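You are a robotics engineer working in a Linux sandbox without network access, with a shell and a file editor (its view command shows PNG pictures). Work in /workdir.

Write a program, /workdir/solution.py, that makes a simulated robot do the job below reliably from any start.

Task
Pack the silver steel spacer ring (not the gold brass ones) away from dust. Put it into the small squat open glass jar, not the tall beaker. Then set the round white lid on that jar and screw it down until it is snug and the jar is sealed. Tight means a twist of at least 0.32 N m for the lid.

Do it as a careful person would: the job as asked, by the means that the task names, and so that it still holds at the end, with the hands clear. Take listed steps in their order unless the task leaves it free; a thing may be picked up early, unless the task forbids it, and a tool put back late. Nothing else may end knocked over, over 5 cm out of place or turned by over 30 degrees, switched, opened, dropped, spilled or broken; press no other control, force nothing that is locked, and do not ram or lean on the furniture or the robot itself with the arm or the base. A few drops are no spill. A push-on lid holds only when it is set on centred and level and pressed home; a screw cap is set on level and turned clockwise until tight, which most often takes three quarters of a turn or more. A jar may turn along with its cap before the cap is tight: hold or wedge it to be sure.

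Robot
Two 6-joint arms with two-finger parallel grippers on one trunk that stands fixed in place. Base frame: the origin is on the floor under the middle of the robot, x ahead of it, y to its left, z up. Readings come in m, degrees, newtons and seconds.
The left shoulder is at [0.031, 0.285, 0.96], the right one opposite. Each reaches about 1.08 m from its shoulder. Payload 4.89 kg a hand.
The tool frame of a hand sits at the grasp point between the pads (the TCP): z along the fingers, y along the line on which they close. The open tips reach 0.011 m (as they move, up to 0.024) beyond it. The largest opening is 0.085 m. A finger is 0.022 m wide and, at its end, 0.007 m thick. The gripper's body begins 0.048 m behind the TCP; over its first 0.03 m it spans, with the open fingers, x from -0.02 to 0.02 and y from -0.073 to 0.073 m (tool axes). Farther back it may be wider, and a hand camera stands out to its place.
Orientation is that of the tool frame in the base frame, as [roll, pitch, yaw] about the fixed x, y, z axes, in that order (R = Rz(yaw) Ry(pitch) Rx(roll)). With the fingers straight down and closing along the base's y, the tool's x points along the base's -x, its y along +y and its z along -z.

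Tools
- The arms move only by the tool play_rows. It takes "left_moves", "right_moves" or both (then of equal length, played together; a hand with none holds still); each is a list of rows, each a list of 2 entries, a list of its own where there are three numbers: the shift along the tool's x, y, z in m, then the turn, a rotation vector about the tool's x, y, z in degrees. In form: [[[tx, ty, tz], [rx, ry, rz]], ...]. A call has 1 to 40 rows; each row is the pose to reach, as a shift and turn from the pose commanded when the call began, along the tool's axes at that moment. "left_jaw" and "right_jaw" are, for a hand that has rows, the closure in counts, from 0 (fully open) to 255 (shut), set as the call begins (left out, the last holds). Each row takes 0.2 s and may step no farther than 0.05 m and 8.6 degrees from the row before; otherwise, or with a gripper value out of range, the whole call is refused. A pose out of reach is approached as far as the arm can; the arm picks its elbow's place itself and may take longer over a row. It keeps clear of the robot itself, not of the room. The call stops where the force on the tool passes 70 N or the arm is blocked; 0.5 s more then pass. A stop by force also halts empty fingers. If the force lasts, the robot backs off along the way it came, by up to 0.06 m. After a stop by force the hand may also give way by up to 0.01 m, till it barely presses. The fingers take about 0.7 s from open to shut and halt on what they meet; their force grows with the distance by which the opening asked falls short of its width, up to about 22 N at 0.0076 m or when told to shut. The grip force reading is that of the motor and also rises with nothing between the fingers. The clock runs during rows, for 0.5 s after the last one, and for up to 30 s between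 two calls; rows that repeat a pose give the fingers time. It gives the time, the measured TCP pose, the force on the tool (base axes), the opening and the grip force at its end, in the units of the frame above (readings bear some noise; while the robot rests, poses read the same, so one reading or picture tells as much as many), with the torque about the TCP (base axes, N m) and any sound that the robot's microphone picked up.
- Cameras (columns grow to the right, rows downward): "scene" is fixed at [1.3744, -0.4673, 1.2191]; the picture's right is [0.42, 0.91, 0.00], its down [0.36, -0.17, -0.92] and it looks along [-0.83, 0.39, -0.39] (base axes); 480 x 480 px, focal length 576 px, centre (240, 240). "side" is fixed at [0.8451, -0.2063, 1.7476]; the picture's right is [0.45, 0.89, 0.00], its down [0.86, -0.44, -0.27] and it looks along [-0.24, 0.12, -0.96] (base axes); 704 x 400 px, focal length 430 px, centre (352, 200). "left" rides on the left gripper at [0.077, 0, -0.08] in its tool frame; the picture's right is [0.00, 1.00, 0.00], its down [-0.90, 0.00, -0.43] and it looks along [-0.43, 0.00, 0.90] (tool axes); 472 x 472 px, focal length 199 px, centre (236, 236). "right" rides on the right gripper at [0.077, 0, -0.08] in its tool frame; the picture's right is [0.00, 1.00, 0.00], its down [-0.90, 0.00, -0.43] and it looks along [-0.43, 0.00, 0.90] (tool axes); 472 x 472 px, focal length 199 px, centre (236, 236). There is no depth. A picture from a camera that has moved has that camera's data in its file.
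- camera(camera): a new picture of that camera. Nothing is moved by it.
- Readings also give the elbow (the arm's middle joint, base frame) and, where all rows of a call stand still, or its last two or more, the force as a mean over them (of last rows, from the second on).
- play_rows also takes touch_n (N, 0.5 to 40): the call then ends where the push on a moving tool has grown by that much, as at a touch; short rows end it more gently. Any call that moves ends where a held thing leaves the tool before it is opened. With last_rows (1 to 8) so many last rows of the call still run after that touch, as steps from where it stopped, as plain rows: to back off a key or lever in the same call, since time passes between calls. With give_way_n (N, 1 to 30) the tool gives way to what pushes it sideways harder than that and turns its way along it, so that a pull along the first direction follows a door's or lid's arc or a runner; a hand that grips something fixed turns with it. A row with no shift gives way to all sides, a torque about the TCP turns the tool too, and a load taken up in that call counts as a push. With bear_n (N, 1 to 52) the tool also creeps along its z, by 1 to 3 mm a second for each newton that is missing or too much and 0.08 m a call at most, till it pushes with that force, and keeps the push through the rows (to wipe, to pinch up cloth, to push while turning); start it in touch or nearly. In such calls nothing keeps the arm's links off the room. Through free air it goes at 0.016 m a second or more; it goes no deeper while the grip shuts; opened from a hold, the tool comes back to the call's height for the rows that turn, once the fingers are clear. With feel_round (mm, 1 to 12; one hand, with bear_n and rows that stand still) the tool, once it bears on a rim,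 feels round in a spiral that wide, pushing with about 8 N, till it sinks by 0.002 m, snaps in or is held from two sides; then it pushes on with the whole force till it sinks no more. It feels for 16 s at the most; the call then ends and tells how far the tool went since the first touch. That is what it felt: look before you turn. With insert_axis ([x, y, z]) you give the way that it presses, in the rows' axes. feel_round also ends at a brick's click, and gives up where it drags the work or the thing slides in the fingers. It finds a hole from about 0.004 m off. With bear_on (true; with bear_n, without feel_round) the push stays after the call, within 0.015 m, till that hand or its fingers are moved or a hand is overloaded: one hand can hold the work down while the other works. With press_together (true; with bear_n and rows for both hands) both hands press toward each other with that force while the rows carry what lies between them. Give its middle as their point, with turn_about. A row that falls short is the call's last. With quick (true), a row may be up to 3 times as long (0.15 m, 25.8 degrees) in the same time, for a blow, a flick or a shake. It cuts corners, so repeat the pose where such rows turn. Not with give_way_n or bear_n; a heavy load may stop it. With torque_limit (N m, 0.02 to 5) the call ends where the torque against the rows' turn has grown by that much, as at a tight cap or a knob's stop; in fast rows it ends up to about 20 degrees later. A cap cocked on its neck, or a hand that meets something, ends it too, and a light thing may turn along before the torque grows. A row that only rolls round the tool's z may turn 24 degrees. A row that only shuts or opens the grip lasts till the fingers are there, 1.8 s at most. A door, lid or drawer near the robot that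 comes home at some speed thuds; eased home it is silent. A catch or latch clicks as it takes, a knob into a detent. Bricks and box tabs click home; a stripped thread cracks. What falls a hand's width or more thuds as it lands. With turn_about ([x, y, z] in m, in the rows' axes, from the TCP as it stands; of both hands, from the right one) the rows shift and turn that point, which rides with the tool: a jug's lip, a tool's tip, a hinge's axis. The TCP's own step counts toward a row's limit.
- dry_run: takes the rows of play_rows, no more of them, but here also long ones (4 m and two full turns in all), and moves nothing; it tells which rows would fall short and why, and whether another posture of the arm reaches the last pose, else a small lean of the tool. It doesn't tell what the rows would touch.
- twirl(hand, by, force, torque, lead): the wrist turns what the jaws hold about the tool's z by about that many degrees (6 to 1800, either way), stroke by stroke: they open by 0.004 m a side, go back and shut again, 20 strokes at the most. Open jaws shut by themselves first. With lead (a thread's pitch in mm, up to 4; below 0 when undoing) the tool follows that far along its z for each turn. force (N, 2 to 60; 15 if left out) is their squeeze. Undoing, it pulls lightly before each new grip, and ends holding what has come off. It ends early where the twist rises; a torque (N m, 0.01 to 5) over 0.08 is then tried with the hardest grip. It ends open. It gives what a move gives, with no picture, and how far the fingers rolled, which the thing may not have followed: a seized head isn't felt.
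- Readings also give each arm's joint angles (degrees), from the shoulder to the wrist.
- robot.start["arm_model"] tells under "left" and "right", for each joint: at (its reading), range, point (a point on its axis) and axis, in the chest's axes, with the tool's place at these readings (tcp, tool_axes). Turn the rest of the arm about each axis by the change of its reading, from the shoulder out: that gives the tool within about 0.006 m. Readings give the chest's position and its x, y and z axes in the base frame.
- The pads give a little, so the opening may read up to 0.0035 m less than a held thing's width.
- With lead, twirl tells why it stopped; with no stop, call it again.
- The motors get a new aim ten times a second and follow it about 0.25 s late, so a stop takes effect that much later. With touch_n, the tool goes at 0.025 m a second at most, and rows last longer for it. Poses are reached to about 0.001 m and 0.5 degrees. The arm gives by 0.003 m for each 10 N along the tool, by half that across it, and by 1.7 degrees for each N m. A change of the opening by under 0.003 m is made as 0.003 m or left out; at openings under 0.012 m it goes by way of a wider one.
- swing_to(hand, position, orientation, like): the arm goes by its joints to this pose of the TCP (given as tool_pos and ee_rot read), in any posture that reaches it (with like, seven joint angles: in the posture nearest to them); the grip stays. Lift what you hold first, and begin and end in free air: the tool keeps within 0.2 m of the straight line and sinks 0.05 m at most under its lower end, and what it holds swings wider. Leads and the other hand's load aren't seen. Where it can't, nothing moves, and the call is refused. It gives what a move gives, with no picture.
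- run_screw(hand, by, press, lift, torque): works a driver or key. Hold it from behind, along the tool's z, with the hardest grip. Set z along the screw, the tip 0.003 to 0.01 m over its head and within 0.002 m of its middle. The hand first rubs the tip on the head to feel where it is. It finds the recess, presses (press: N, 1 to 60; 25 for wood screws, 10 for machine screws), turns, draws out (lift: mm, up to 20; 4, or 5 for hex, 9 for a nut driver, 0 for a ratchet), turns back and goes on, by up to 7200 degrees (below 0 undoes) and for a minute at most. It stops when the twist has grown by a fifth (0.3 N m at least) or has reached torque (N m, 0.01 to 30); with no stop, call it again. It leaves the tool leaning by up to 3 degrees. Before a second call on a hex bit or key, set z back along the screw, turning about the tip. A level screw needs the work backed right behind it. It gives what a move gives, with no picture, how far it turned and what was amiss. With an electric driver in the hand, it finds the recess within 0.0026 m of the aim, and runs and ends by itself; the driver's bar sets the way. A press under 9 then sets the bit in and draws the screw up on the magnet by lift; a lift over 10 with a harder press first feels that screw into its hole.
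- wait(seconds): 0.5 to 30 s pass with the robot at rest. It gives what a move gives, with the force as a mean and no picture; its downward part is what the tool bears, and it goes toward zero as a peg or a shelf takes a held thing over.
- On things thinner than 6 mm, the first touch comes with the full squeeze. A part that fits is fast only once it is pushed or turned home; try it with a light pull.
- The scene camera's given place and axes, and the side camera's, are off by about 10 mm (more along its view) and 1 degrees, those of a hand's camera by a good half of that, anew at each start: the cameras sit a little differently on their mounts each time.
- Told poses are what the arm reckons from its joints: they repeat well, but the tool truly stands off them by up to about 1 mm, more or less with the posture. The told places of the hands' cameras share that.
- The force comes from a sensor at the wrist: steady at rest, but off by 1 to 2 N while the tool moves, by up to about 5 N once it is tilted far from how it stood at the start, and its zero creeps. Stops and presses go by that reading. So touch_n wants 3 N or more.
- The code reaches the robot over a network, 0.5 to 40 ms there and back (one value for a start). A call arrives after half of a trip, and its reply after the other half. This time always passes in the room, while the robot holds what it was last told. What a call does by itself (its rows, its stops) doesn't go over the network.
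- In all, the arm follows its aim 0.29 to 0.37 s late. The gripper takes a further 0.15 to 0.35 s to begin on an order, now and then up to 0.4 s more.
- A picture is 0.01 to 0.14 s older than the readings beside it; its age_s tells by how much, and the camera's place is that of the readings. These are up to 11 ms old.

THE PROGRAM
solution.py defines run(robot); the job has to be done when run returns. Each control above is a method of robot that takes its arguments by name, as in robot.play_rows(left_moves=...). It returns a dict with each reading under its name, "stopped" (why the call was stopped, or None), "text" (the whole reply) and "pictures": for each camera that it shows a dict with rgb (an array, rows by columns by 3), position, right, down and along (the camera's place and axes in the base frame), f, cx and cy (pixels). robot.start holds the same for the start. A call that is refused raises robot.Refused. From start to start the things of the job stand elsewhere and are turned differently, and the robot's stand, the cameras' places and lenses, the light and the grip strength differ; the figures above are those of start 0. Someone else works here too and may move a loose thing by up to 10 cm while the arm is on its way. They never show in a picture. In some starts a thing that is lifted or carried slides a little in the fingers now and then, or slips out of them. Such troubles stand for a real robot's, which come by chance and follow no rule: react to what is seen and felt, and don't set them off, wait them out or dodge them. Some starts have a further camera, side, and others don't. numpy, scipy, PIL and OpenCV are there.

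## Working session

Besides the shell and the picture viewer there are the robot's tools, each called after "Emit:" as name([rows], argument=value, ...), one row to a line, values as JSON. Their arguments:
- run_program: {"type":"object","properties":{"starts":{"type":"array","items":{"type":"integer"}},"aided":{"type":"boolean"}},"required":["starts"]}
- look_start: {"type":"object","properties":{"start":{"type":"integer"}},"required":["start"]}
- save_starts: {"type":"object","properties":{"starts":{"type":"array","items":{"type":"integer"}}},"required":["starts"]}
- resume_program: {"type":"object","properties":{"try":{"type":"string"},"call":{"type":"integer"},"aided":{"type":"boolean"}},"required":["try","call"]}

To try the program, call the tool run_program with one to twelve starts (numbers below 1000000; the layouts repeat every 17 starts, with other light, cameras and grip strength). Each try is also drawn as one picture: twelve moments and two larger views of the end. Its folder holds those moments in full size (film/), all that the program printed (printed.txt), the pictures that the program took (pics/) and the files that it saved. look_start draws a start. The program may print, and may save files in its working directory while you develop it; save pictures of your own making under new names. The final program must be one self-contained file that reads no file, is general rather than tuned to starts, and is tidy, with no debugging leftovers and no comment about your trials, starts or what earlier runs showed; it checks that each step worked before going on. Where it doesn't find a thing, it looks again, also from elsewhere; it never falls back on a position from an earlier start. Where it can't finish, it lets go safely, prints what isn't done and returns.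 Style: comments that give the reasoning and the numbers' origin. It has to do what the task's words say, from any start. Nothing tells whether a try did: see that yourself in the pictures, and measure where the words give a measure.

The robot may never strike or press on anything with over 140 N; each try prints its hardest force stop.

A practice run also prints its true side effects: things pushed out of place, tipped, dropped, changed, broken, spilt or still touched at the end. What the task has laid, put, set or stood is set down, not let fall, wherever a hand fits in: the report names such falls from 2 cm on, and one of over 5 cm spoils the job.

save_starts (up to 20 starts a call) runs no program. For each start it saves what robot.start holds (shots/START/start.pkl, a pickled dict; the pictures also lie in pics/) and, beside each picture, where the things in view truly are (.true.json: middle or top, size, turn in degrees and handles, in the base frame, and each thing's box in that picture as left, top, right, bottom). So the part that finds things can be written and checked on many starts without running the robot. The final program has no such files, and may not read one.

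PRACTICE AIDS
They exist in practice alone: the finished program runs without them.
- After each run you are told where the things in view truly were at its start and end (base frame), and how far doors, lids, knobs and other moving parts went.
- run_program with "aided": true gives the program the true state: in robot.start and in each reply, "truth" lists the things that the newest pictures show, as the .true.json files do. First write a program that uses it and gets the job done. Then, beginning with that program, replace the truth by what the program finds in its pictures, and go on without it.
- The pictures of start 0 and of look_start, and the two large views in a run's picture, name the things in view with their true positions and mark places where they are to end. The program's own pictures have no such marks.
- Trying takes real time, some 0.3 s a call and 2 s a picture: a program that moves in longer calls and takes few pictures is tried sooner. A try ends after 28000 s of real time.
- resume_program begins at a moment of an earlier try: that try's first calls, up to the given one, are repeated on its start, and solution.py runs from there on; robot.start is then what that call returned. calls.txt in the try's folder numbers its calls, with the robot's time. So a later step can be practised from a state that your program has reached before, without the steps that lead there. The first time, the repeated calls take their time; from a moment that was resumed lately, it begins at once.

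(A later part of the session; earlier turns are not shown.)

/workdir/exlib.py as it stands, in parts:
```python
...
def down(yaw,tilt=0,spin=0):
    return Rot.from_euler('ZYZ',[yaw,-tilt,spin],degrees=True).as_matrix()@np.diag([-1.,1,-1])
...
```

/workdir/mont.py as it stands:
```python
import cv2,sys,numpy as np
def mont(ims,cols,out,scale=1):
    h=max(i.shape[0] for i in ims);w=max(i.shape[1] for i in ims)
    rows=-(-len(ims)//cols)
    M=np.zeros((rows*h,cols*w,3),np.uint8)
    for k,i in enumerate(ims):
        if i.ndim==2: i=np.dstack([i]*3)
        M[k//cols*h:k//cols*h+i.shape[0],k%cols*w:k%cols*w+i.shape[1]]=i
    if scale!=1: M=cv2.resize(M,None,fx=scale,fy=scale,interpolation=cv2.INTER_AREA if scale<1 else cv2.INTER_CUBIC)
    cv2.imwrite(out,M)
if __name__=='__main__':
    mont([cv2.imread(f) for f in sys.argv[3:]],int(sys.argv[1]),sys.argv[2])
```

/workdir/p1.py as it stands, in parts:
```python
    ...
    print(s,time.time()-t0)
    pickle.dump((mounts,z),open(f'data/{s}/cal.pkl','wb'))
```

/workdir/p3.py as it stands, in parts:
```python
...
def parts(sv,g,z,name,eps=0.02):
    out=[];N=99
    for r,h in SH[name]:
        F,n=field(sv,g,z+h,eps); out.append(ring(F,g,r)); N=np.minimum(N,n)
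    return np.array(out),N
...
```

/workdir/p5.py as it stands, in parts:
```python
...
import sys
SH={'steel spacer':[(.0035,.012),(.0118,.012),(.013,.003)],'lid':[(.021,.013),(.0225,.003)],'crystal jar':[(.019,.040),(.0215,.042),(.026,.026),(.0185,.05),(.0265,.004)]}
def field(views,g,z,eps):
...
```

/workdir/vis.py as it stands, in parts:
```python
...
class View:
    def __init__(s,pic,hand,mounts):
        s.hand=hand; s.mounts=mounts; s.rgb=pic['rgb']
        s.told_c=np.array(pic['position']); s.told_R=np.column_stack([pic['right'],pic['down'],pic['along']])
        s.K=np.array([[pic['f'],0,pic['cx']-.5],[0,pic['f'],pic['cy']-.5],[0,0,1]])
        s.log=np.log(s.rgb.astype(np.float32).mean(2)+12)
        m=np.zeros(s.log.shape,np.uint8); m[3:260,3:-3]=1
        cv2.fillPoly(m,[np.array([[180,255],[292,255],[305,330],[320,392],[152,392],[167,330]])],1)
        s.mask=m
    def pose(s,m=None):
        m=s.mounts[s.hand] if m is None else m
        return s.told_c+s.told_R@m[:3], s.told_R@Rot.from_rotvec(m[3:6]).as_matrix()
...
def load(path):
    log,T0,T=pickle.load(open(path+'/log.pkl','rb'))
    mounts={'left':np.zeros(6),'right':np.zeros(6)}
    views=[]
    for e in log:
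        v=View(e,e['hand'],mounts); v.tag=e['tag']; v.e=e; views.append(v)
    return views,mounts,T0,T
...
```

```bash
mkdir -p /workdir/src && cd /workdir && cat > src/a_head.py <<'E'
"""Pack the steel spacer in the small glass jar and screw the lid down.

The hand cameras map the bench and find the three things by their round edges. One hand lowers
the spacer into the jar and sets the lid on. Then one hand holds the jar from the side while the
other turns the lid until its wrist feels the twist that the task asks for, with a margin.

Lengths are in metres and angles in degrees. Heights count from the bench top. A pose is
(x, y, z, yaw, lean_x, lean_y): the tool points straight down, is leant by a level rotation vector
and then turned about the vertical. Such poses can be blended in a straight line.
"""
from collections import namedtuple

import cv2
import numpy as np
from scipy.spatial import cKDTree
from scipy.spatial.transform import Rotation

# Radii and heights are those of the parts. The edges are the circles (radius, height) that each
# shows from above. `sure` is the edge score (0 to 1) that lies between the part and look-alikes.
Thing = namedtuple("Thing", "name radius height edges sure")
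SPACER = Thing("steel spacer", 0.0125, 0.011,
               ((0.0035, 0.012), (0.0118, 0.012), (0.013, 0.003)), 0.54)
LID = Thing("lid", 0.022, 0.013, ((0.021, 0.013), (0.0225, 0.003)), 0.25)
JAR = Thing("jar", 0.026, 0.053,
            ((0.019, 0.040), (0.0215, 0.042), (0.026, 0.026), (0.0185, 0.050), (0.0265, 0.004)), 0.42)
CAPPED = Thing("jar with its lid", 0.026, 0.060, ((0.021, 0.059), (0.0225, 0.050)), 0.25)

JAR_FLOOR = 0.004      # thickness of the jar's bottom
LID_SEAT = 0.0465      # the lid's lower rim as it rests on the start of the thread
PITCH = 0.004          # the lid sinks by this much in a full turn
TIGHT = 0.32           # N m, from the task
SNUG = 0.48            # N m aimed for: half as much again covers the sensor's error

OPEN = 0.0852          # largest opening of the jaws
CAMERA = np.array([0.077, 0.0, -0.08])     # hand camera in the tool frame
DOWN = np.diag([-1.0, 1.0, -1.0])          # tool axes with the fingers straight down
UP = np.array([0.0, 0.0, 1.0])


class Hitch(Exception):
    """A step did not go as planned; it may work when tried afresh."""


class Stuck(Exception):
    """The job cannot be finished."""


def wrap(angle):
    return (angle + 180) % 360 - 180


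def heading(vector):
    return np.degrees(np.arctan2(vector[1], vector[0]))


def direction(angle):
    return np.array([np.cos(np.radians(angle)), np.sin(np.radians(angle)), 0.0])


def turn(vector):
    return Rotation.from_rotvec(vector, degrees=True).as_matrix()


def axes(pose):
    return turn(UP * pose[3]) @ turn([pose[4], pose[5], 0]) @ DOWN


def pose_of(position, frame, near_yaw):
    """The pose of a tool frame, with the yaw that lies within half a turn of near_yaw."""
    back = -frame[:, 2]
    lean = direction(heading(back) + 90) * np.degrees(np.arccos(np.clip(back[2], -1, 1)))
    yaw = near_yaw + wrap(heading(turn(-lean) @ -frame[:, 0]) - near_yaw)
    return np.r_[position, yaw, (turn(-UP * yaw) @ lean)[:2]]


def shifted(pose, shift):
    return np.r_[pose[:3] + shift, pose[3:]]


def between(poses, step, angle):
    """Poses along a chain of straight stretches, at most step and angle apart."""
    out = []
    for a, b in zip(poses, poses[1:]):
        swing = abs(b[3] - a[3]) + np.linalg.norm(b[4:] - a[4:])
        count = int(np.ceil(max(np.linalg.norm(b[:3] - a[:3]) / step, swing / angle, 1e-6)))
        out += list(np.linspace(a, b, count + 1)[1:])
    return out
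E
cat > src/b_vision.py <<'E'


# ------------------------------------------------------------------------------------ pictures

class Grid:
    """A square raster on a level plane; rows run along x and columns along y."""

    def __init__(self, centre, reach, cell):
        half = int(round(reach / cell))
        self.corner = np.asarray(centre[:2]) - half * cell
        self.cell, self.size = cell, 2 * half + 1

    def place(self, index):
        return self.corner + self.cell * np.asarray(index)

    def index(self, place):
        steps = np.rint((np.asarray(place)[..., :2] - self.corner) / self.cell).astype(int)
        return tuple(np.clip(steps, 0, self.size - 1).T)

    def distance(self, place):
        x, y = (self.corner - place[:2])[:, None] + self.cell * np.arange(self.size)
        return np.hypot(x[:, None], y[None, :])


def band(image, fine, coarse):
    return cv2.GaussianBlur(image, (0, 0), fine) - cv2.GaussianBlur(image, (0, 0), coarse)


def vertex(before, peak, after):
    """Where a parabola through three evenly spaced values has its top."""
    return 0.5 * (before - after) / min(before - 2 * peak + after, -1e-9)


class View:
    """One picture of a hand camera. `mount` is that camera's shift and turn off its told place."""

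    def __init__(self, picture, hand, mount, opening):
        self.hand, self.mount, self.rgb = hand, mount, picture["rgb"]
        self.told_at = np.array(picture["position"])
        self.told_axes = np.column_stack([picture["right"], picture["down"], picture["along"]])
        self.lens = np.array([[picture["f"], 0, picture["cx"] - 0.5],
                              [0, picture["f"], picture["cy"] - 0.5], [0, 0, 1]])
        # In the logarithm, contrast does not depend on exposure; 12 counts calm the dark grain.
        self.grey = np.log(self.rgb.astype(np.float32).mean(2) + 12)
        self.texture = band(self.grey, 0.7, 2.5)
        # Fingers and what they hold fill the lower half, but for a gap between open fingers.
        self.mask = np.zeros(self.grey.shape, np.uint8)
        self.mask[3:238, 3:-3] = 1
        if opening > OPEN - 0.003:
            self.mask[238:256, 3:-3] = 1
            cv2.fillPoly(self.mask, [np.array([[182, 255], [290, 255], [316, 388], [156, 388]])], 1)
        self.white = np.percentile(self.grey[self.mask > 0], 90)

    def camera(self):
        return (self.told_at + self.told_axes @ self.mount[:3],
                self.told_axes @ Rotation.from_rotvec(self.mount[3:]).as_matrix())

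    def project(self, points):
        at, frame = self.camera()
        rays = (points - at) @ frame @ self.lens.T
        return rays[..., :2] / np.maximum(rays[..., 2:], 1e-6)

    def lift(self, pixels, z):
        """The points at the levels z that show at these pixels."""
        at, frame = self.camera()
        rays = np.c_[pixels, np.ones(len(pixels))] @ np.linalg.inv(self.lens).T @ frame.T
        return at + rays * ((z - at[2]) / np.minimum(rays[:, 2], -1e-6))[:, None]

    def plane(self, z):
        """The homography from (x, y) on the level z to pixels."""
        at, frame = self.camera()
        return self.lens @ frame.T @ np.array([[1, 0, -at[0]], [0, 1, -at[1]], [0, 0, z - at[2]]])

    def flat(self, image, grid, z, method=cv2.INTER_LINEAR):
        """The image as a plan of the level z."""
        raster = np.array([[0, grid.cell, grid.corner[0]], [grid.cell, 0, grid.corner[1]], [0, 0, 1]])
        return cv2.warpPerspective(image, self.plane(z) @ raster, (grid.size, grid.size),
                                   flags=method | cv2.WARP_INVERSE_MAP, borderMode=cv2.BORDER_REPLICATE)

    def covers(self, grid, z):
        """The cells in view; beyond 58 degrees from the vertical they are too smeared to use."""
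        at = self.camera()[0]
        steep = grid.distance(at) < (at[2] - z) * np.tan(np.radians(58))
        return steep & (self.flat(self.mask, grid, z, cv2.INTER_NEAREST) > 0)


def sweep(view, others, low, high):
    """Levels from low to high, and for each how well the other views match every pixel there."""
    eye = view.camera()[0][2]
    # Steps of 0.08 in inverse depth shift the picture by under a pixel on a 5 cm baseline.
    levels = eye - 1 / np.arange(1 / (eye - low), 1 / (eye - high), 0.08)
    own = view.texture[:390]
    size, window = own.shape[::-1], (5, 5)
    power = cv2.blur(own * own, window) + 0.02 ** 2      # contrast under 2 % is grain
    scores = np.zeros((len(levels),) + own.shape, np.float32)
    for score, z in zip(scores, levels):
        count = np.zeros(own.shape, np.uint8)
        for other in others:
            warp = other.plane(z) @ np.linalg.inv(view.plane(z))
            seen = cv2.warpPerspective(other.mask, warp, size, flags=cv2.WARP_INVERSE_MAP)
            theirs = cv2.warpPerspective(other.texture, warp, size,
                                         flags=cv2.WARP_INVERSE_MAP | cv2.INTER_LINEAR)
            score += seen * 2 * cv2.blur(own * theirs, window) / (power + cv2.blur(theirs * theirs, window))
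            count += seen
        score *= view.mask[:390] / np.maximum(count, 2).astype(np.float32)
    return levels, scores


def tie_points(first, second, z, reach):
    """Pixel pairs at which two views show the same patch of bench, up to `reach` cells apart."""
    grid = Grid((first.told_at + second.told_at) / 2, 0.55, 0.002)
    a, b = (band(view.flat(view.grey, grid, z), 0.8, 3) for view in (first, second))
    half = 13                                            # a patch spans two of the bench's holes
    shared = (first.covers(grid, z) & second.covers(grid, z)).astype(np.uint8)
    shared = cv2.erode(shared, np.ones((2 * half + 5,) * 2), borderValue=0)
    wide, ties = half + reach, []
    for i, j in np.argwhere(shared[wide:-wide:22, wide:-wide:22]) * 22 + wide:
        fit = cv2.matchTemplate(b[i - wide:i + wide + 1, j - wide:j + wide + 1],
                                a[i - half:i + half + 1, j - half:j + half + 1], cv2.TM_CCOEFF_NORMED)
        u, v = np.unravel_index(fit.argmax(), fit.shape)
        if fit[u, v] > 0.7 and 0 < u < 2 * reach and 0 < v < 2 * reach:
            shift = np.array([u + vertex(*fit[u - 1:u + 2, v]), v + vertex(*fit[u, v - 1:v + 2])]) - reach
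            ties.append([*first.project(np.r_[grid.place((i, j)), z]),
                         *second.project(np.r_[grid.place(shift + (i, j)), z])])
    return first, second, np.array(ties).reshape(-1, 4)


def edge_maps(views, grid, z):
    """Edge direction, edge density, brightness and number of views on the level z.

    The direction is a complex number of twice its angle, so that light-to-dark and dark-to-light
    add up. Only edges that truly lie on this level fall on the same cells in all views.
    """
    edges, density, light, count = 0, 0, 0, 0
    for view in views:
        plan = cv2.GaussianBlur(view.flat(view.grey, grid, z), (0, 0), max(0.8, 0.0008 / grid.cell))
        seen = view.covers(grid, z)
        slope = (cv2.Sobel(plan, -1, 0, 1) + 1j * cv2.Sobel(plan, -1, 1, 0)) / (8000 * grid.cell)
        edge = seen * slope ** 2 / (abs(slope) ** 2 + 0.015 ** 2)     # 1.5 % a mm is a faint edge
        edges, density = edges + edge, density + abs(edge)
        light, count = light + seen * (plan - view.white), count + seen
    shared = np.maximum(count, 1).astype(np.float32)
    # Glare wipes an edge out in some views, so blank views weigh less than those that show it.
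    return edges / (0.6 * density + 0.4 * shared), density / shared, light / shared, count


def likeness(thing, views, grid, z):
    """For each cell, how much the views look like this thing standing there on the level z."""
    maps = [edge_maps(views, grid, z + height) for _, height in thing.edges]
    half = int(0.03 / grid.cell)
    offset = np.add.outer(np.arange(-half, half + 1), 1j * np.arange(-half, half + 1))
    rings = []
    for (radius, _), (edges, *_) in zip(thing.edges, maps):
        ring = np.maximum(0, 1 - abs(abs(offset) - radius / grid.cell)) * np.exp(2j * np.angle(offset))
        ring /= abs(ring).sum()
        rings.append(cv2.filter2D(edges.real.copy(), -1, ring.real)
                     + cv2.filter2D(edges.imag.copy(), -1, ring.imag))
    if thing is JAR:
        score = np.mean(rings, 0)
    elif thing is SPACER:       # both the bore and the outline must be there
        score = np.sqrt(np.maximum(rings[0], 0) * np.maximum(rings[1] + rings[2], 0) / 2)
    else:                       # the lid's top is blank and at least 70 % as light as the bench
        disc = (abs(offset) < 0.017 / grid.cell).astype(np.float32)
        busy, light = (cv2.filter2D(part, -1, disc / disc.sum()) for part in maps[0][1:3])
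        score = (2 * rings[0] + rings[1]) / 3 - busy + np.minimum(0, light + 0.35)
    return score * (maps[0][3] >= min(3, len(views)))


def is_golden(views, place, z):
    """Whether a ring's top is redder than blue by a quarter, also against the bench round it."""
    grid = Grid(place, 0.03, 0.001)
    radius, tints = grid.distance(place), [0.0]
    top, bench = (radius > 0.0045) & (radius < 0.0105), radius > 0.02
    for view in views:
        if view.covers(grid, z + SPACER.height)[top].all():
            plan = view.flat(view.rgb, grid, z + SPACER.height) + 8.0
            warmth = np.log(plan[..., 0] / plan[..., 2])
            tints.append(warmth[top].mean() - max(0, np.median(warmth[bench])))
    return np.percentile(tints, 75) > 0.25


def sightings(thing, views, z, centre, reach, cell):
    """The few best (score, place) for a thing within reach of a centre, the best first."""
    grid = Grid(centre, reach + 0.03, cell)
    score = likeness(thing, views, grid, z)
    left, found = np.where(grid.distance(centre) <= reach, score, 0), []
    for _ in range(4):
        i, j = np.unravel_index(left.argmax(), left.shape)
        if left[i, j] <= 0.1:
            break
        fine = np.clip([vertex(*score[i - 1:i + 2, j]), vertex(*score[i, j - 1:j + 2])], -0.5, 0.5)
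        place = grid.place(fine + (i, j))
        if not (thing is SPACER and is_golden(views, place, z)):
            found.append((float(score[i, j]), place))
        left[grid.distance(place) < 0.03] = 0
    return found


# --------------------------------------------------------------------------------------- bench

class Bench:
    """What is known of the workplace: its level, its extent and what stands on it."""

    TALL = 0.21        # the close scans measure no higher; what reaches this may go on upward

    def __init__(self):
        self.mounts = {"left": np.zeros(6), "right": np.zeros(6)}
        self.z = None
        self.prior = None                          # expected level and its uncertainty
        self.ties, self.views = [], []
        self.grid = Grid((0.3, 0.0), 1.5, 0.004)
        self.bare = np.zeros((self.grid.size,) * 2, bool)
        self.heights = np.zeros(self.bare.shape, np.float32)
        self.places = {}                           # where the things of the job stand
        self.tree = None

    def guess_level(self, view, others):
        """Take the level on which most pixels of some parallel views agree as the bench top."""
        eye = view.camera()[0][2]
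        levels, scores = sweep(view, others, eye - 0.75, eye - 0.2)
        best = scores.argmax(0)[scores.max(0) > 0.7]
        votes = np.bincount(best, minlength=len(levels))
        if votes.max() > 1500:                     # about a hand's area of bench
            self.z = levels[best[abs(best - votes.argmax()) <= 1]].mean()
            self.prior = self.z, 0.02

    def felt_at(self, z):
        """A fingertip has touched the bench: that settles its level better than pictures do."""
        self.prior = z, 0.0002
        self.adjust(self.ties, (0.003, 0.001, 0.0007))

    def calibrate(self, views):
        """Fit the camera mounts and the level so that the bench looks the same from all views.

        The holes repeat every 25 mm, so neighbouring views, which differ least, go first.
        """
        near = [tie_points(a, b, self.z, 6) for a, b in zip(views, views[1:])]
        if sum(len(pixels) for _, _, pixels in near) < 30:
            return False
        self.adjust(self.ties + near, (0.008, 0.004, 0.002, 0.001, 0.001))
        pairs = list(zip(views, views[1:])) + list(zip(views, views[3:]))
        for view in views[::3] if self.views else ():
            pairs.append((view, min(self.views, key=lambda old: np.linalg.norm(old.told_at - view.told_at))))
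        self.ties += [tie_points(a, b, self.z, 4) for a, b in pairs]
        self.adjust(self.ties, (0.003, 0.002, 0.001, 0.0007, 0.0007))
        self.views += views
        return True

    def adjust(self, ties, tolerances):
        """Gauss-Newton steps; ties that miss by more than the step's tolerance count less."""
        def misses(values):
            self.mounts["left"][:], self.mounts["right"][:], self.z = values[:6], values[6:12], values[12]
            return np.concatenate([(a.lift(pixels[:, :2], self.z) - b.lift(pixels[:, 2:], self.z))[:, :2]
                                   for a, b, pixels in ties])

        values = np.r_[self.mounts["left"], self.mounts["right"], self.z]
        expected = np.r_[np.zeros(12), self.prior[0]]
        spread = np.r_[np.tile([0.005] * 3 + [0.009] * 3, 2), self.prior[1]]    # 5 mm, half a degree
        for tolerance in tolerances:
            miss = misses(values)
            weight = 500 / (1 + (miss ** 2).sum(1, keepdims=True) / tolerance ** 2)
            slopes = [((misses(values + step) - miss) * weight).ravel() / 1e-5 for step in 1e-5 * np.eye(13)]
            values = values + np.linalg.lstsq(
                np.r_[np.transpose(slopes), np.diag(1 / spread)],
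                np.r_[-(miss * weight).ravel(), (expected - values) / spread], rcond=None)[0]
        misses(values)
        self.tree = None

    def surface(self, views):
        """Points on the things in a run of views, kept where more views confirm than refute them."""
        depths = []
        for k, view in enumerate(views):
            others = views[max(0, k - 2):k] + views[k + 1:k + 3]
            levels, scores = sweep(view, others, self.z, view.camera()[0][2] - 0.09)
            best = scores.max(0)
            depth = np.where(best - scores[0] > 0.15, levels[scores.argmax(0)], self.z)
            depths.append(np.where(best > 0.5, depth, np.nan))
        kept = []
        for view, depth in zip(views, depths):
            pixels = np.argwhere(np.isfinite(depth))
            points = view.lift(pixels[:, ::-1], depth[tuple(pixels.T)])
            points = points[np.linalg.norm(points - view.told_at, axis=1) < 0.75]
            agree, refute = np.zeros((2, len(points)))
            for other, theirs in zip(views, depths):
                if other is not view:
                    u, v = np.clip(np.rint(other.project(points)), 0, np.array(theirs.shape[::-1]) - 1).astype(int).T
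                    agree += abs(theirs[v, u] - points[:, 2]) < 0.009      # one step of the sweep
                    refute += theirs[v, u] < points[:, 2] - 0.009
            kept.append(points[(agree >= 2) & (agree > refute)])
        return np.concatenate(kept)

    def chart(self, views, centre, robot):
        """Enter a scan in the map. `robot` holds the arms' spheres, which are no obstacles."""
        points = self.surface(views)
        apart, nearest = cKDTree(robot[:, :3]).query(points)
        own_stand = (points[:, 0] < 0.17) & (abs(points[:, 1]) < 0.6)
        points = points[(apart > robot[nearest, 3] + 0.04) & ~own_stand]
        raised = points[:, 2] > self.z + 0.004
        bare, heights = np.zeros_like(self.bare), np.zeros_like(self.heights)
        bare[self.grid.index(points[~raised])] = True
        np.maximum.at(heights, self.grid.index(points[raised]), points[raised, 2] - self.z)
        # Nothing here is thinner than two cells, so a lone peak is a mismatch.
        heights = np.minimum(heights, median_filter(heights, 3) if False else rank_filter(heights, -3, 3))
        self.heights[bare | (self.grid.distance(centre) < 0.1)] = 0
        self.heights = np.maximum(self.heights, heights)
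        self.bare |= bare
        for thing, place in list(self.places.items()):
            self.put(thing, place)
        self.tree = None

    def put(self, thing, place):
        """Note where a thing stands; from then on its true shape counts, not the rough map."""
        covered = self.grid.distance(place) < thing.radius + 0.007
        self.heights[covered & (self.heights < thing.height + 0.02)] = 0
        self.bare |= covered & (self.grid.distance(place) < thing.radius)
        self.places[thing] = place
        self.tree = None

    def inland(self):
        """Each cell's distance from the bench's edge; gaps of up to 4 cm in the map are bridged."""
        top = cv2.morphologyEx((self.bare | (self.heights > 0)).astype(np.uint8), cv2.MORPH_CLOSE,
                               cv2.getStructuringElement(cv2.MORPH_ELLIPSE, (11, 11)))
        return cv2.distanceTransform(top, cv2.DIST_L2, 5) * self.grid.cell

    def obstacles(self):
        """Points on all that is mapped, taken as solid down to the bench, and on the robot's stand."""
        heights = np.where(self.heights > self.TALL, 0.8, self.heights)
        around = cv2.erode(heights, np.ones((3, 3)))
        cells = np.argwhere(heights > 0)
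        points = [np.c_[self.grid.place(cells), self.z + heights[heights > 0]]]
        for height in np.r_[0.003:self.TALL:0.006, self.TALL:0.8:0.03]:
            wall = np.argwhere((heights > height) & (around < height))
            points.append(np.c_[self.grid.place(wall), np.full(len(wall), self.z + height)])
        # The front edge of the crossbar that carries the arms, and the mast between them.
        points.append([(0.15, y, 0.8) for y in np.arange(-0.55, 0.55, 0.01)])
        points.append([(0.06, 0.0, z) for z in np.arange(0.8, 1.6, 0.01)])
        return np.concatenate(points)

    def clearance(self, spheres, without=None):
        """The least gap between spheres (x, y, z, radius) and anything but the bench top."""
        if self.tree is None:
            self.tree = cKDTree(self.obstacles())
        gaps = [self.tree.query(spheres[:, :3], distance_upper_bound=0.15)[0]]
        for thing, place in self.places.items():
            if thing is not without:
                aside = np.linalg.norm(spheres[:, :2] - place, axis=1) - thing.radius
                gaps.append(np.hypot(np.maximum(aside, 0), np.maximum(spheres[:, 2] - self.z - thing.height, 0)))
        return min(0.08, (np.min(gaps, 0) - spheres[:, 3]).min())
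E
sed -i 's/heights = np.minimum(heights, median_filter(heights, 3) if False else rank_filter(heights, -3, 3))/heights = np.minimum(heights, rank_filter(heights, -3, 3))/' src/b_vision.py
sed -i 's/^from scipy.spatial import cKDTree/from scipy.ndimage import rank_filter\nfrom scipy.spatial import cKDTree/' src/a_head.py
cat > t2.py <<'E'
import pickle,time,sys
from mont import mont
exec(open('src/a_head.py').read()+open('src/b_vision.py').read())
np.set_printoptions(precision=4,suppress=True,linewidth=200)
def showmap(b,c,r,scale=4):
    h=b.heights; im=cv2.applyColorMap(np.clip(h/0.22*255,0,255).astype(np.uint8),cv2.COLORMAP_TURBO); im[h<=0]=0; im[(h<=0)&(b.inland()>0)]=60; im[(h<=0)&b.bare]=110
    i,j=b.grid.index(np.array(c)); k=int(r/0.004)
    return cv2.resize(im[i-k:i+k+1,j-k:j+k+1][::-1,::-1],None,fx=scale,fy=scale,interpolation=0)
if __name__=='__main__':
  ims=[]
  for s,tag in((22,'steel spacer'),(25,'steel spacer'),(28,'crystal jar'),(17,'crystal jar')):
    log,T0,T=pickle.load(open(f'data/{s}/log.pkl','rb')); b=Bench(); m,z=pickle.load(open(f'data/{s}/cal.pkl','rb')); b.z=z
    for h in m: b.mounts[h][:]=m[h]
    sv=[View(e,e['hand'],b.mounts[e['hand']],e['width']) for e in log if e['tag']==tag+'0.99']
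    c=np.array(T0[tag][:2]); t=time.time(); b.chart(sv,c,np.array([[0,0,5,0.1]])); t1=time.time()
    print(s,t1-t,len(b.obstacles()),[(th.name,[(round(a,2),np.round(p,4)) for a,p in sightings(th,sv,z,c,0.42,0.0015)[:2]]) for th in(SPACER,LID,JAR)],time.time()-t1,T0)
    g=Grid(c,0.3,0.001); acc=0;n=0
    for v in sv:
        mm=v.covers(g,z); acc=acc+v.flat(v.rgb,g,z).astype(float)*mm[...,None]; n=n+mm
    ims+=[cv2.resize((acc/np.maximum(n,1)[...,None]).astype(np.uint8)[::-1,::-1,::-1].copy(),(453,453)),showmap(b,c,0.3,3)]
  mont(ims,4,'v/m.png')
E
python3 t2.py
```

```text
22 5.815270185470581 13203 [('steel spacer', [(0.69, array([ 0.587, -0.101])), (0.51, array([0.5067, 0.0665]))]), ('lid', [(0.76, array([0.4001, 0.1272]))]), ('jar', [(0.26, array([0.514 , 0.0796])), (0.25, array([0.4147, 0.1011]))])] 1.1496140956878662 {'steel spacer': [0.588, -0.1, 0.765], 'crystal jar': [0.246, 0.15, 0.786], 'lid': [0.4, 0.13, 0.766]}
25 5.519249677658081 22362 [('steel spacer', [(0.65, array([0.9611, 0.6314])), (0.44, array([1.2701, 0.8844]))]), ('lid', []), ('jar', [(0.3, array([0.8572, 0.7078])), (0.26, array([0.832 , 0.7351]))])] 1.1142370700836182 {'steel spacer': [0.961, 0.631, 0.765], 'crystal jar': [0.594, 0.59, 0.786], 'lid': [0.721, 0.693, 0.766]}
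28 5.444257736206055 21288 [('steel spacer', [(0.49, array([1.0825, 0.2098])), (0.46, array([1.0578, 0.1876]))]), ('lid', [(0.65, array([0.9534, 0.0334])), (0.14, array([1.0606, 0.6644]))]), ('jar', [(0.53, array([0.9836, 0.3324])), (0.3, array([0.9546, 0.0657]))])] 1.0904698371887207 {'steel spacer': [0.908, -0.154, 0.765], 'crystal jar': [0.983, 0.333, 0.786], 'lid': [0.95, 0.03, 0.766]}
17 5.905039072036743 4464 [('steel spacer', [(0.42, array([1.0072, 0.0871])), (0.39, array([1.0312, 0.0631]))]), ('lid', [(0.81, array([ 0.9006, -0.0698]))]), ('jar', [(0.66, array([0.7303, 0.1321])), (0.25, array([ 0.8831, -0.0566]))])] 1.152284860610962 {'steel spacer': [0.814, -0.4, 0.765], 'crystal jar': [0.73, 0.132, 0.786], 'lid': [0.9, -0.07, 0.766]}
```

View /workdir/v/m.png

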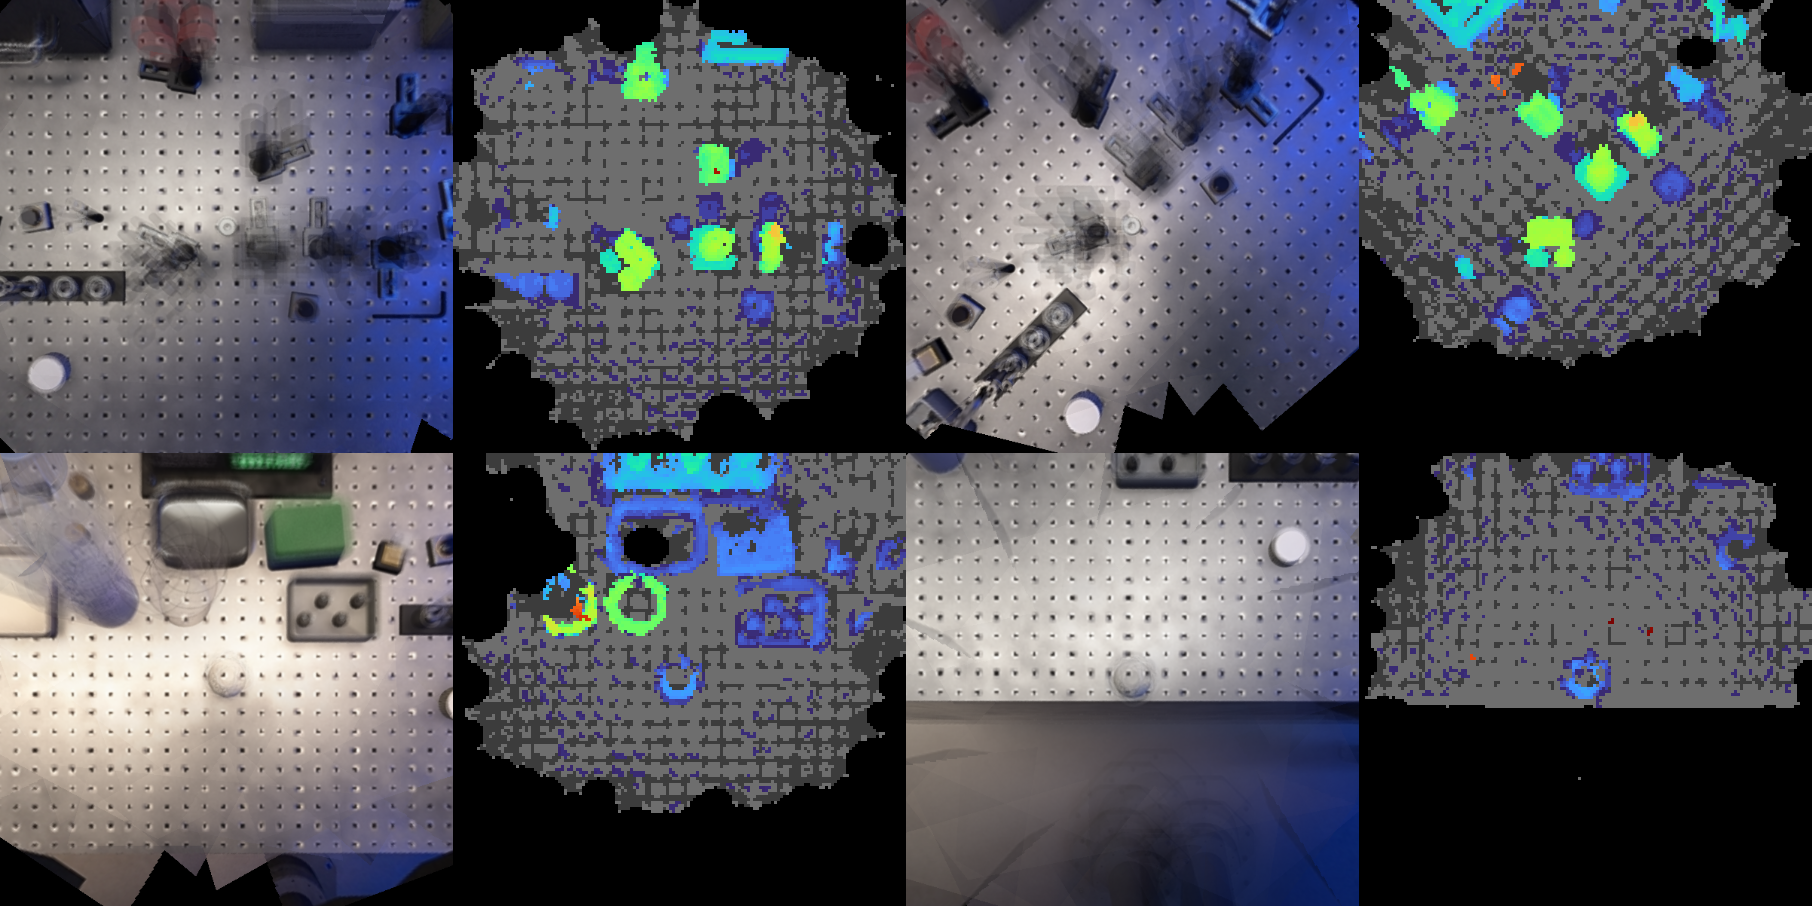

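```bash
cd /workdir && python3 - <<'E'
s=open('src/b_vision.py').read()
old=s[s.index("        # Nothing here is thinner than two cells"):s.index("        self.heights[bare |")]
new='''        # One hole taken for another leaves a speck: low at the scan's rim, or high in the air.
        solid = cv2.morphologyEx((heights > 0).astype(np.uint8), cv2.MORPH_OPEN, np.ones((3, 3)))
        heights[(heights < 0.02) & (solid == 0)] = 0
        for level, least in ((0.14, 16), (0.0, 6)):
            blobs = cv2.connectedComponents((heights > level).astype(np.uint8))[1]
            speck = (np.bincount(blobs.ravel()) < least)[blobs]
            heights[speck] = cv2.medianBlur(np.where(speck, 0, heights), 5)[speck]
'''
open('src/b_vision.py','w').write(s.replace(old,new))
s=open('src/a_head.py').read()
open('src/a_head.py','w').write(s.replace("from scipy.ndimage import rank_filter\n",""))
E
cat > src/c_arm.py <<'E'


# ---------------------------------------------------------------------------------------- arms

def fingertip(opening):
    """How far the tips reach beyond the TCP: the fingers swing forward as they close."""
    return np.interp(opening, (0.0, 0.032, 0.045, 0.052, 0.065, OPEN),
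                     (0.0238, 0.0234, 0.0217, 0.0205, 0.0174, 0.0107))


def hand_spheres(opening):
    """Spheres (x, y, z, radius) in the tool frame that fill the gripper and its camera."""
    pad, tip = opening / 2, fingertip(opening)
    finger = [(x, pad + 0.0035, tip - back, 0.004) for x in (-0.007, 0, 0.007) for back in (0.004, 0.011, 0.018)]
    finger += [(x, pad + out, tip - back, radius) for x in (-0.005, 0.005) for out, back, radius in
               ((0.007, 0.027, 0.007), (0.013, 0.039, 0.010), (0.019, 0.052, 0.012))]
    finger += [(0, pad / 2 + 0.032, -0.06, 0.017), (0, pad / 4 + 0.042, -0.085, 0.017), (0, 0.015, -0.068, 0.02)]
    finger += [(-0.04, 0.007, z, 0.014) for z in (-0.093, -0.105)]                     # connector box
    finger += [(x, 0.011, z, 0.016) for x, z in ((0.073, -0.095), (0.092, -0.086))]    # camera
    body = [(0.05, 0, -0.11, 0.02), (0, 0, -0.115, 0.038), (0, 0, -0.15, 0.04), (0, 0, -0.19, 0.045)]
    return np.array(finger + [(x, -y, z, radius) for x, y, z, radius in finger] + body)


class Arm:
    """One arm: its kinematics (the link lengths are those of arm_model) and its motions."""

    def __init__(self, robot, name):
        self.robot, self.name = robot, name
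        self.side = 1 if name == "right" else -1
        model = robot.start["arm_model"][name]
        self.base = np.array(robot.start["chest position"]) + model["point"][0]
        self.limits = np.delete(model["range"], 2, axis=0)       # the third joint is a dummy
        self.flipped = False           # wrist folded over the top, to hold the tool nearly level
        self.opening = OPEN            # as ordered; self.width is as measured
        self.load = None               # the thing held, and its foot's middle in the tool frame
        self.pose = np.zeros(6)
        self.read(robot.start)

    def read(self, reply):
        frame = Rotation.from_euler("xyz", reply[self.name + "_ee_rot"], degrees=True).as_matrix()
        self.pose = pose_of(reply[self.name + "_tool_pos"], frame, self.pose[3])
        self.width = reply[self.name + "_width"]
        self.force = np.array(reply[self.name + "_ft_force"])
        self.twist = reply[self.name + "_ft_torque"][2]
        return reply["stopped"]

    def bearing(self, place):
        """The heading from this arm's base to a place."""
        return heading(place[:2] - self.base[:2])

    def span(self, place):
        return np.linalg.norm(place[:2] - self.base[:2])

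    def posture(self, pose, flipped):
        """The joint angles for a pose and the corners of the arm's links; None if out of reach."""
        frame, flip = axes(pose), -1 if flipped else 1
        along = frame[:, 2]
        wrist = pose[:3] - 0.242 * along
        if self.span(wrist) < 0.2:
            return None
        swing = self.bearing(wrist) - np.degrees(np.arcsin(self.side * 0.134 / self.span(wrist)))
        ahead, inward = direction(swing), self.side * direction(swing + 90)
        pitch = np.arctan2(-flip * along @ ahead, -flip * along[2])
        link = ahead * np.cos(pitch) - UP * np.sin(pitch)
        knuckle = wrist - 0.1 * link
        out, rise = (knuckle - self.base) @ ahead, knuckle[2] - self.base[2]
        cosine = (out ** 2 + rise ** 2 - 0.425 ** 2 - 0.392 ** 2) / (2 * 0.425 * 0.392)
        if abs(cosine) > 1:
            return None
        bend = np.arccos(cosine)
        shoulder = np.arctan2(out, rise) - np.arctan2(0.392 * np.sin(bend), 0.425 + 0.392 * cosine)
        roll = np.arctan2(np.cross(link, along) @ frame[:, 0], -link @ frame[:, 0])
        joints = np.r_[self.side * swing, np.degrees([shoulder, bend, shoulder + bend - pitch,
                                                      flip * np.arccos(along @ inward), self.side * roll])]
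        joints[3] = (joints[3] + 76) % 360 - 76                  # into the middle of its range
        margin = np.array([8, 8, 12, 8, 8, 6])                   # a straight elbow is imprecise
        if (joints < self.limits[:, 0] + margin).any() or (joints > self.limits[:, 1] - margin).any():
            return None
        elbow = self.base + 0.425 * (ahead * np.sin(shoulder) + UP * np.cos(shoulder))
        return joints, (self.base + 0.138 * inward, elbow + 0.138 * inward, elbow,
                        knuckle - 0.134 * inward, knuckle, wrist)

    def spheres(self, pose, flipped, opening, load=None):
        """The arm, the hand and its load as spheres in the base frame; None if out of reach."""
        posture = self.posture(pose, flipped)
        if posture is None:
            return None
        corners, frame = posture[1], axes(pose)
        hand = hand_spheres(opening)
        parts = [np.c_[hand[:, :3] @ frame.T + pose[:3], hand[:, 3]]]
        for a, b, count in zip(corners, corners[1:], (6, 2, 7, 3, 3)):
            parts.append(np.c_[np.linspace(a, b, count + 1)[1:], np.full(count, 0.06)])
        if load:
            thing, foot = load
            parts.append([(*(pose[:3] + frame @ foot + (thing.radius - 0.006) * direction(angle) + height * UP), 0.007)
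                          for angle in range(0, 360, 45) for height in np.arange(0.006, thing.height, 0.012)])
        return np.concatenate(parts)

    def now(self):
        """The spheres of the arm as it stands; of the hand alone if a joint is near its limit."""
        spheres = self.spheres(self.pose, self.flipped, self.opening)
        return np.array([[*(self.pose[:3] + 0.12 * UP), 0.15]]) if spheres is None else spheres

    def play(self, rows, **options):
        return self.read(self.robot.play_rows(**{self.name + "_moves": rows}, **options))

    def move(self, *targets, step=0.04, **options):
        """Go through poses in straight lines. Returns why it stopped early, or None."""
        path = between([self.pose, *targets], step, 8)
        path += [path[-1]] * 2                                   # comes to rest, for sharp pictures
        for first in range(0, len(path), 38):
            start, frame = self.pose[:3], axes(self.pose)
            batch = path[first:first + 38]
            rows = [[list(frame.T @ (pose[:3] - start)),
                     list(Rotation.from_matrix(frame.T @ axes(pose)).as_rotvec(degrees=True))] for pose in batch]
            before = self.pose[3]
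            self.pose = batch[-1]
            stopped = self.play(rows, **options)
            if stopped:
                self.pose[3] = before + wrap(self.pose[3] - before) if abs(batch[-1][3] - before) < 180 else self.pose[3]
                return stopped
        return None

    def go(self, *targets, **options):
        """A move that has to arrive."""
        stopped = self.move(*targets, **options)
        if stopped or np.linalg.norm(self.pose[:3] - targets[-1][:3]) > 0.004:
            raise Hitch(f"the {self.name} arm stopped short ({stopped})")

    def swing(self, pose, flipped):
        """Go to a pose by the joints, which lets the wrist fold the other way."""
        reply = self.robot.swing_to(
            hand=self.name, position=list(pose[:3]), like=list(np.insert(self.posture(pose, flipped)[0], 2, 0)),
            orientation=list(Rotation.from_matrix(axes(pose)).as_euler("xyz", degrees=True)))
        self.pose, self.flipped = pose, reply[self.name + "_joint angles"][5] < 0
        if self.read(reply) or self.flipped != flipped:
            raise Hitch(f"the {self.name} wrist did not fold over")

    def jaws(self, opening):
        self.opening = opening
        self.play([[[0, 0, 0], [0, 0, 0]]], **{self.name + "_jaw": int(round(255 * (1 - opening / OPEN)))})

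    def holds(self, width):
        """Whether the jaws rest on something of this width; the pads give by up to 3.5 mm."""
        return width - 0.0045 < self.width < width + 0.002

    def feel_down(self, pose, slack):
        """Sink onto a pose until something is touched, at most slack beyond it.

        Returns how far above the pose the touch came, or None. The last stretch goes at 5 mm a
        second, so that the arm's lag adds only a few newtons to the 4 N that count as a touch.
        """
        near = shifted(pose, (slack + 0.002) * UP)
        stopped = self.pose[2] > near[2] and self.move(near, step=0.004, touch_n=5)
        stopped = stopped or self.move(shifted(pose, -slack * UP), step=0.001, touch_n=4)
        return self.pose[2] - pose[2] if stopped else None
E
grep -n "touch" runs/00[3-7]_start0/printed.txt | head -8 | cut -c1-600; grep -n -i "torque\b\|limit" runs/00[5-7]_start0/printed.txt | head -4 | cut -c1-600
```

```text
runs/006_start0/printed.txt:43:spin 80 right t 112.0 p [0.7299, 0.1318, 0.8223] [179.9, 0.1, -12.0] F [-0.5, -0.5, 0.5] T [0.03, -0.01, -0.17] w 0.0432 21.5 ['stopped in row 3 (right hand): the torque grew by the amount asked; the commanded pose is now the measured one']
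runs/006_start0/printed.txt:44: left t 112.0 p [0.7216, 0.1406, 0.785] [179.9, -69.6, -44.6] F [-0.3, 4.0, 3.7] T [0.14, 0.29, -0.14] w 0.0508 21.9 ['stopped in row 3 (right hand): the torque grew by the amount asked; the commanded pose is now the measured one']
```

```bash
cd /workdir && grep -h -n "stopped" runs/00[2-7]_start0/printed.txt | cut -c1-420 | head -12; sed -n 25,70p runs/007_start0/printed.txt | grep -v "^ left" | cut -c1-260
```

```text
23:shot ['stopped', 'text', 'taken', 'truth', 'pictures'] 0.99
26:shot ['stopped', 'text', 'taken', 'truth', 'pictures'] 0.86
28:shot ['stopped', 'text', 'taken', 'truth', 'pictures'] 0.81
30:shot ['stopped', 'text', 'taken', 'truth', 'pictures'] 1.21
32:shot ['stopped', 'text', 'taken', 'truth', 'pictures'] 0.92
34:shot ['stopped', 'text', 'taken', 'truth', 'pictures'] 0.95
36:shot ['stopped', 'text', 'taken', 'truth', 'pictures'] 0.81
38:shot ['stopped', 'text', 'taken', 'truth', 'pictures'] 1.3
40:shot ['stopped', 'text', 'taken', 'truth', 'pictures'] 1.04
42:shot ['stopped', 'text', 'taken', 'truth', 'pictures'] 0.96
44:shot ['stopped', 'text', 'taken', 'truth', 'pictures'] 0.84
46:shot ['stopped', 'text', 'taken', 'truth', 'pictures'] 1.28
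-48.7 0.8295 3.1 Tz 0.82 -1.1 None []
-53.8 0.8295 3.2 Tz 0.78 -1.05 None []
-59.5 0.8297 3.1 Tz 0.37 -0.66 None []
-64.5 0.8297 2.7 Tz 0.39 -0.69 None []
-69.6 0.8296 2.8 Tz 0.27 -0.56 None []
-73.9 0.8295 2.7 Tz 0.69 -0.98 None []
-78.7 0.8295 3.3 Tz 0.82 -1.08 None []
-83.9 0.8297 3.0 Tz 0.77 -1.05 None []
   TRUTH [('crystal jar', [0.73, 0.132, 0.787], -162.0, 0), ('lid', [0.73, 0.132, 0.81], 127.0, 0)]
```

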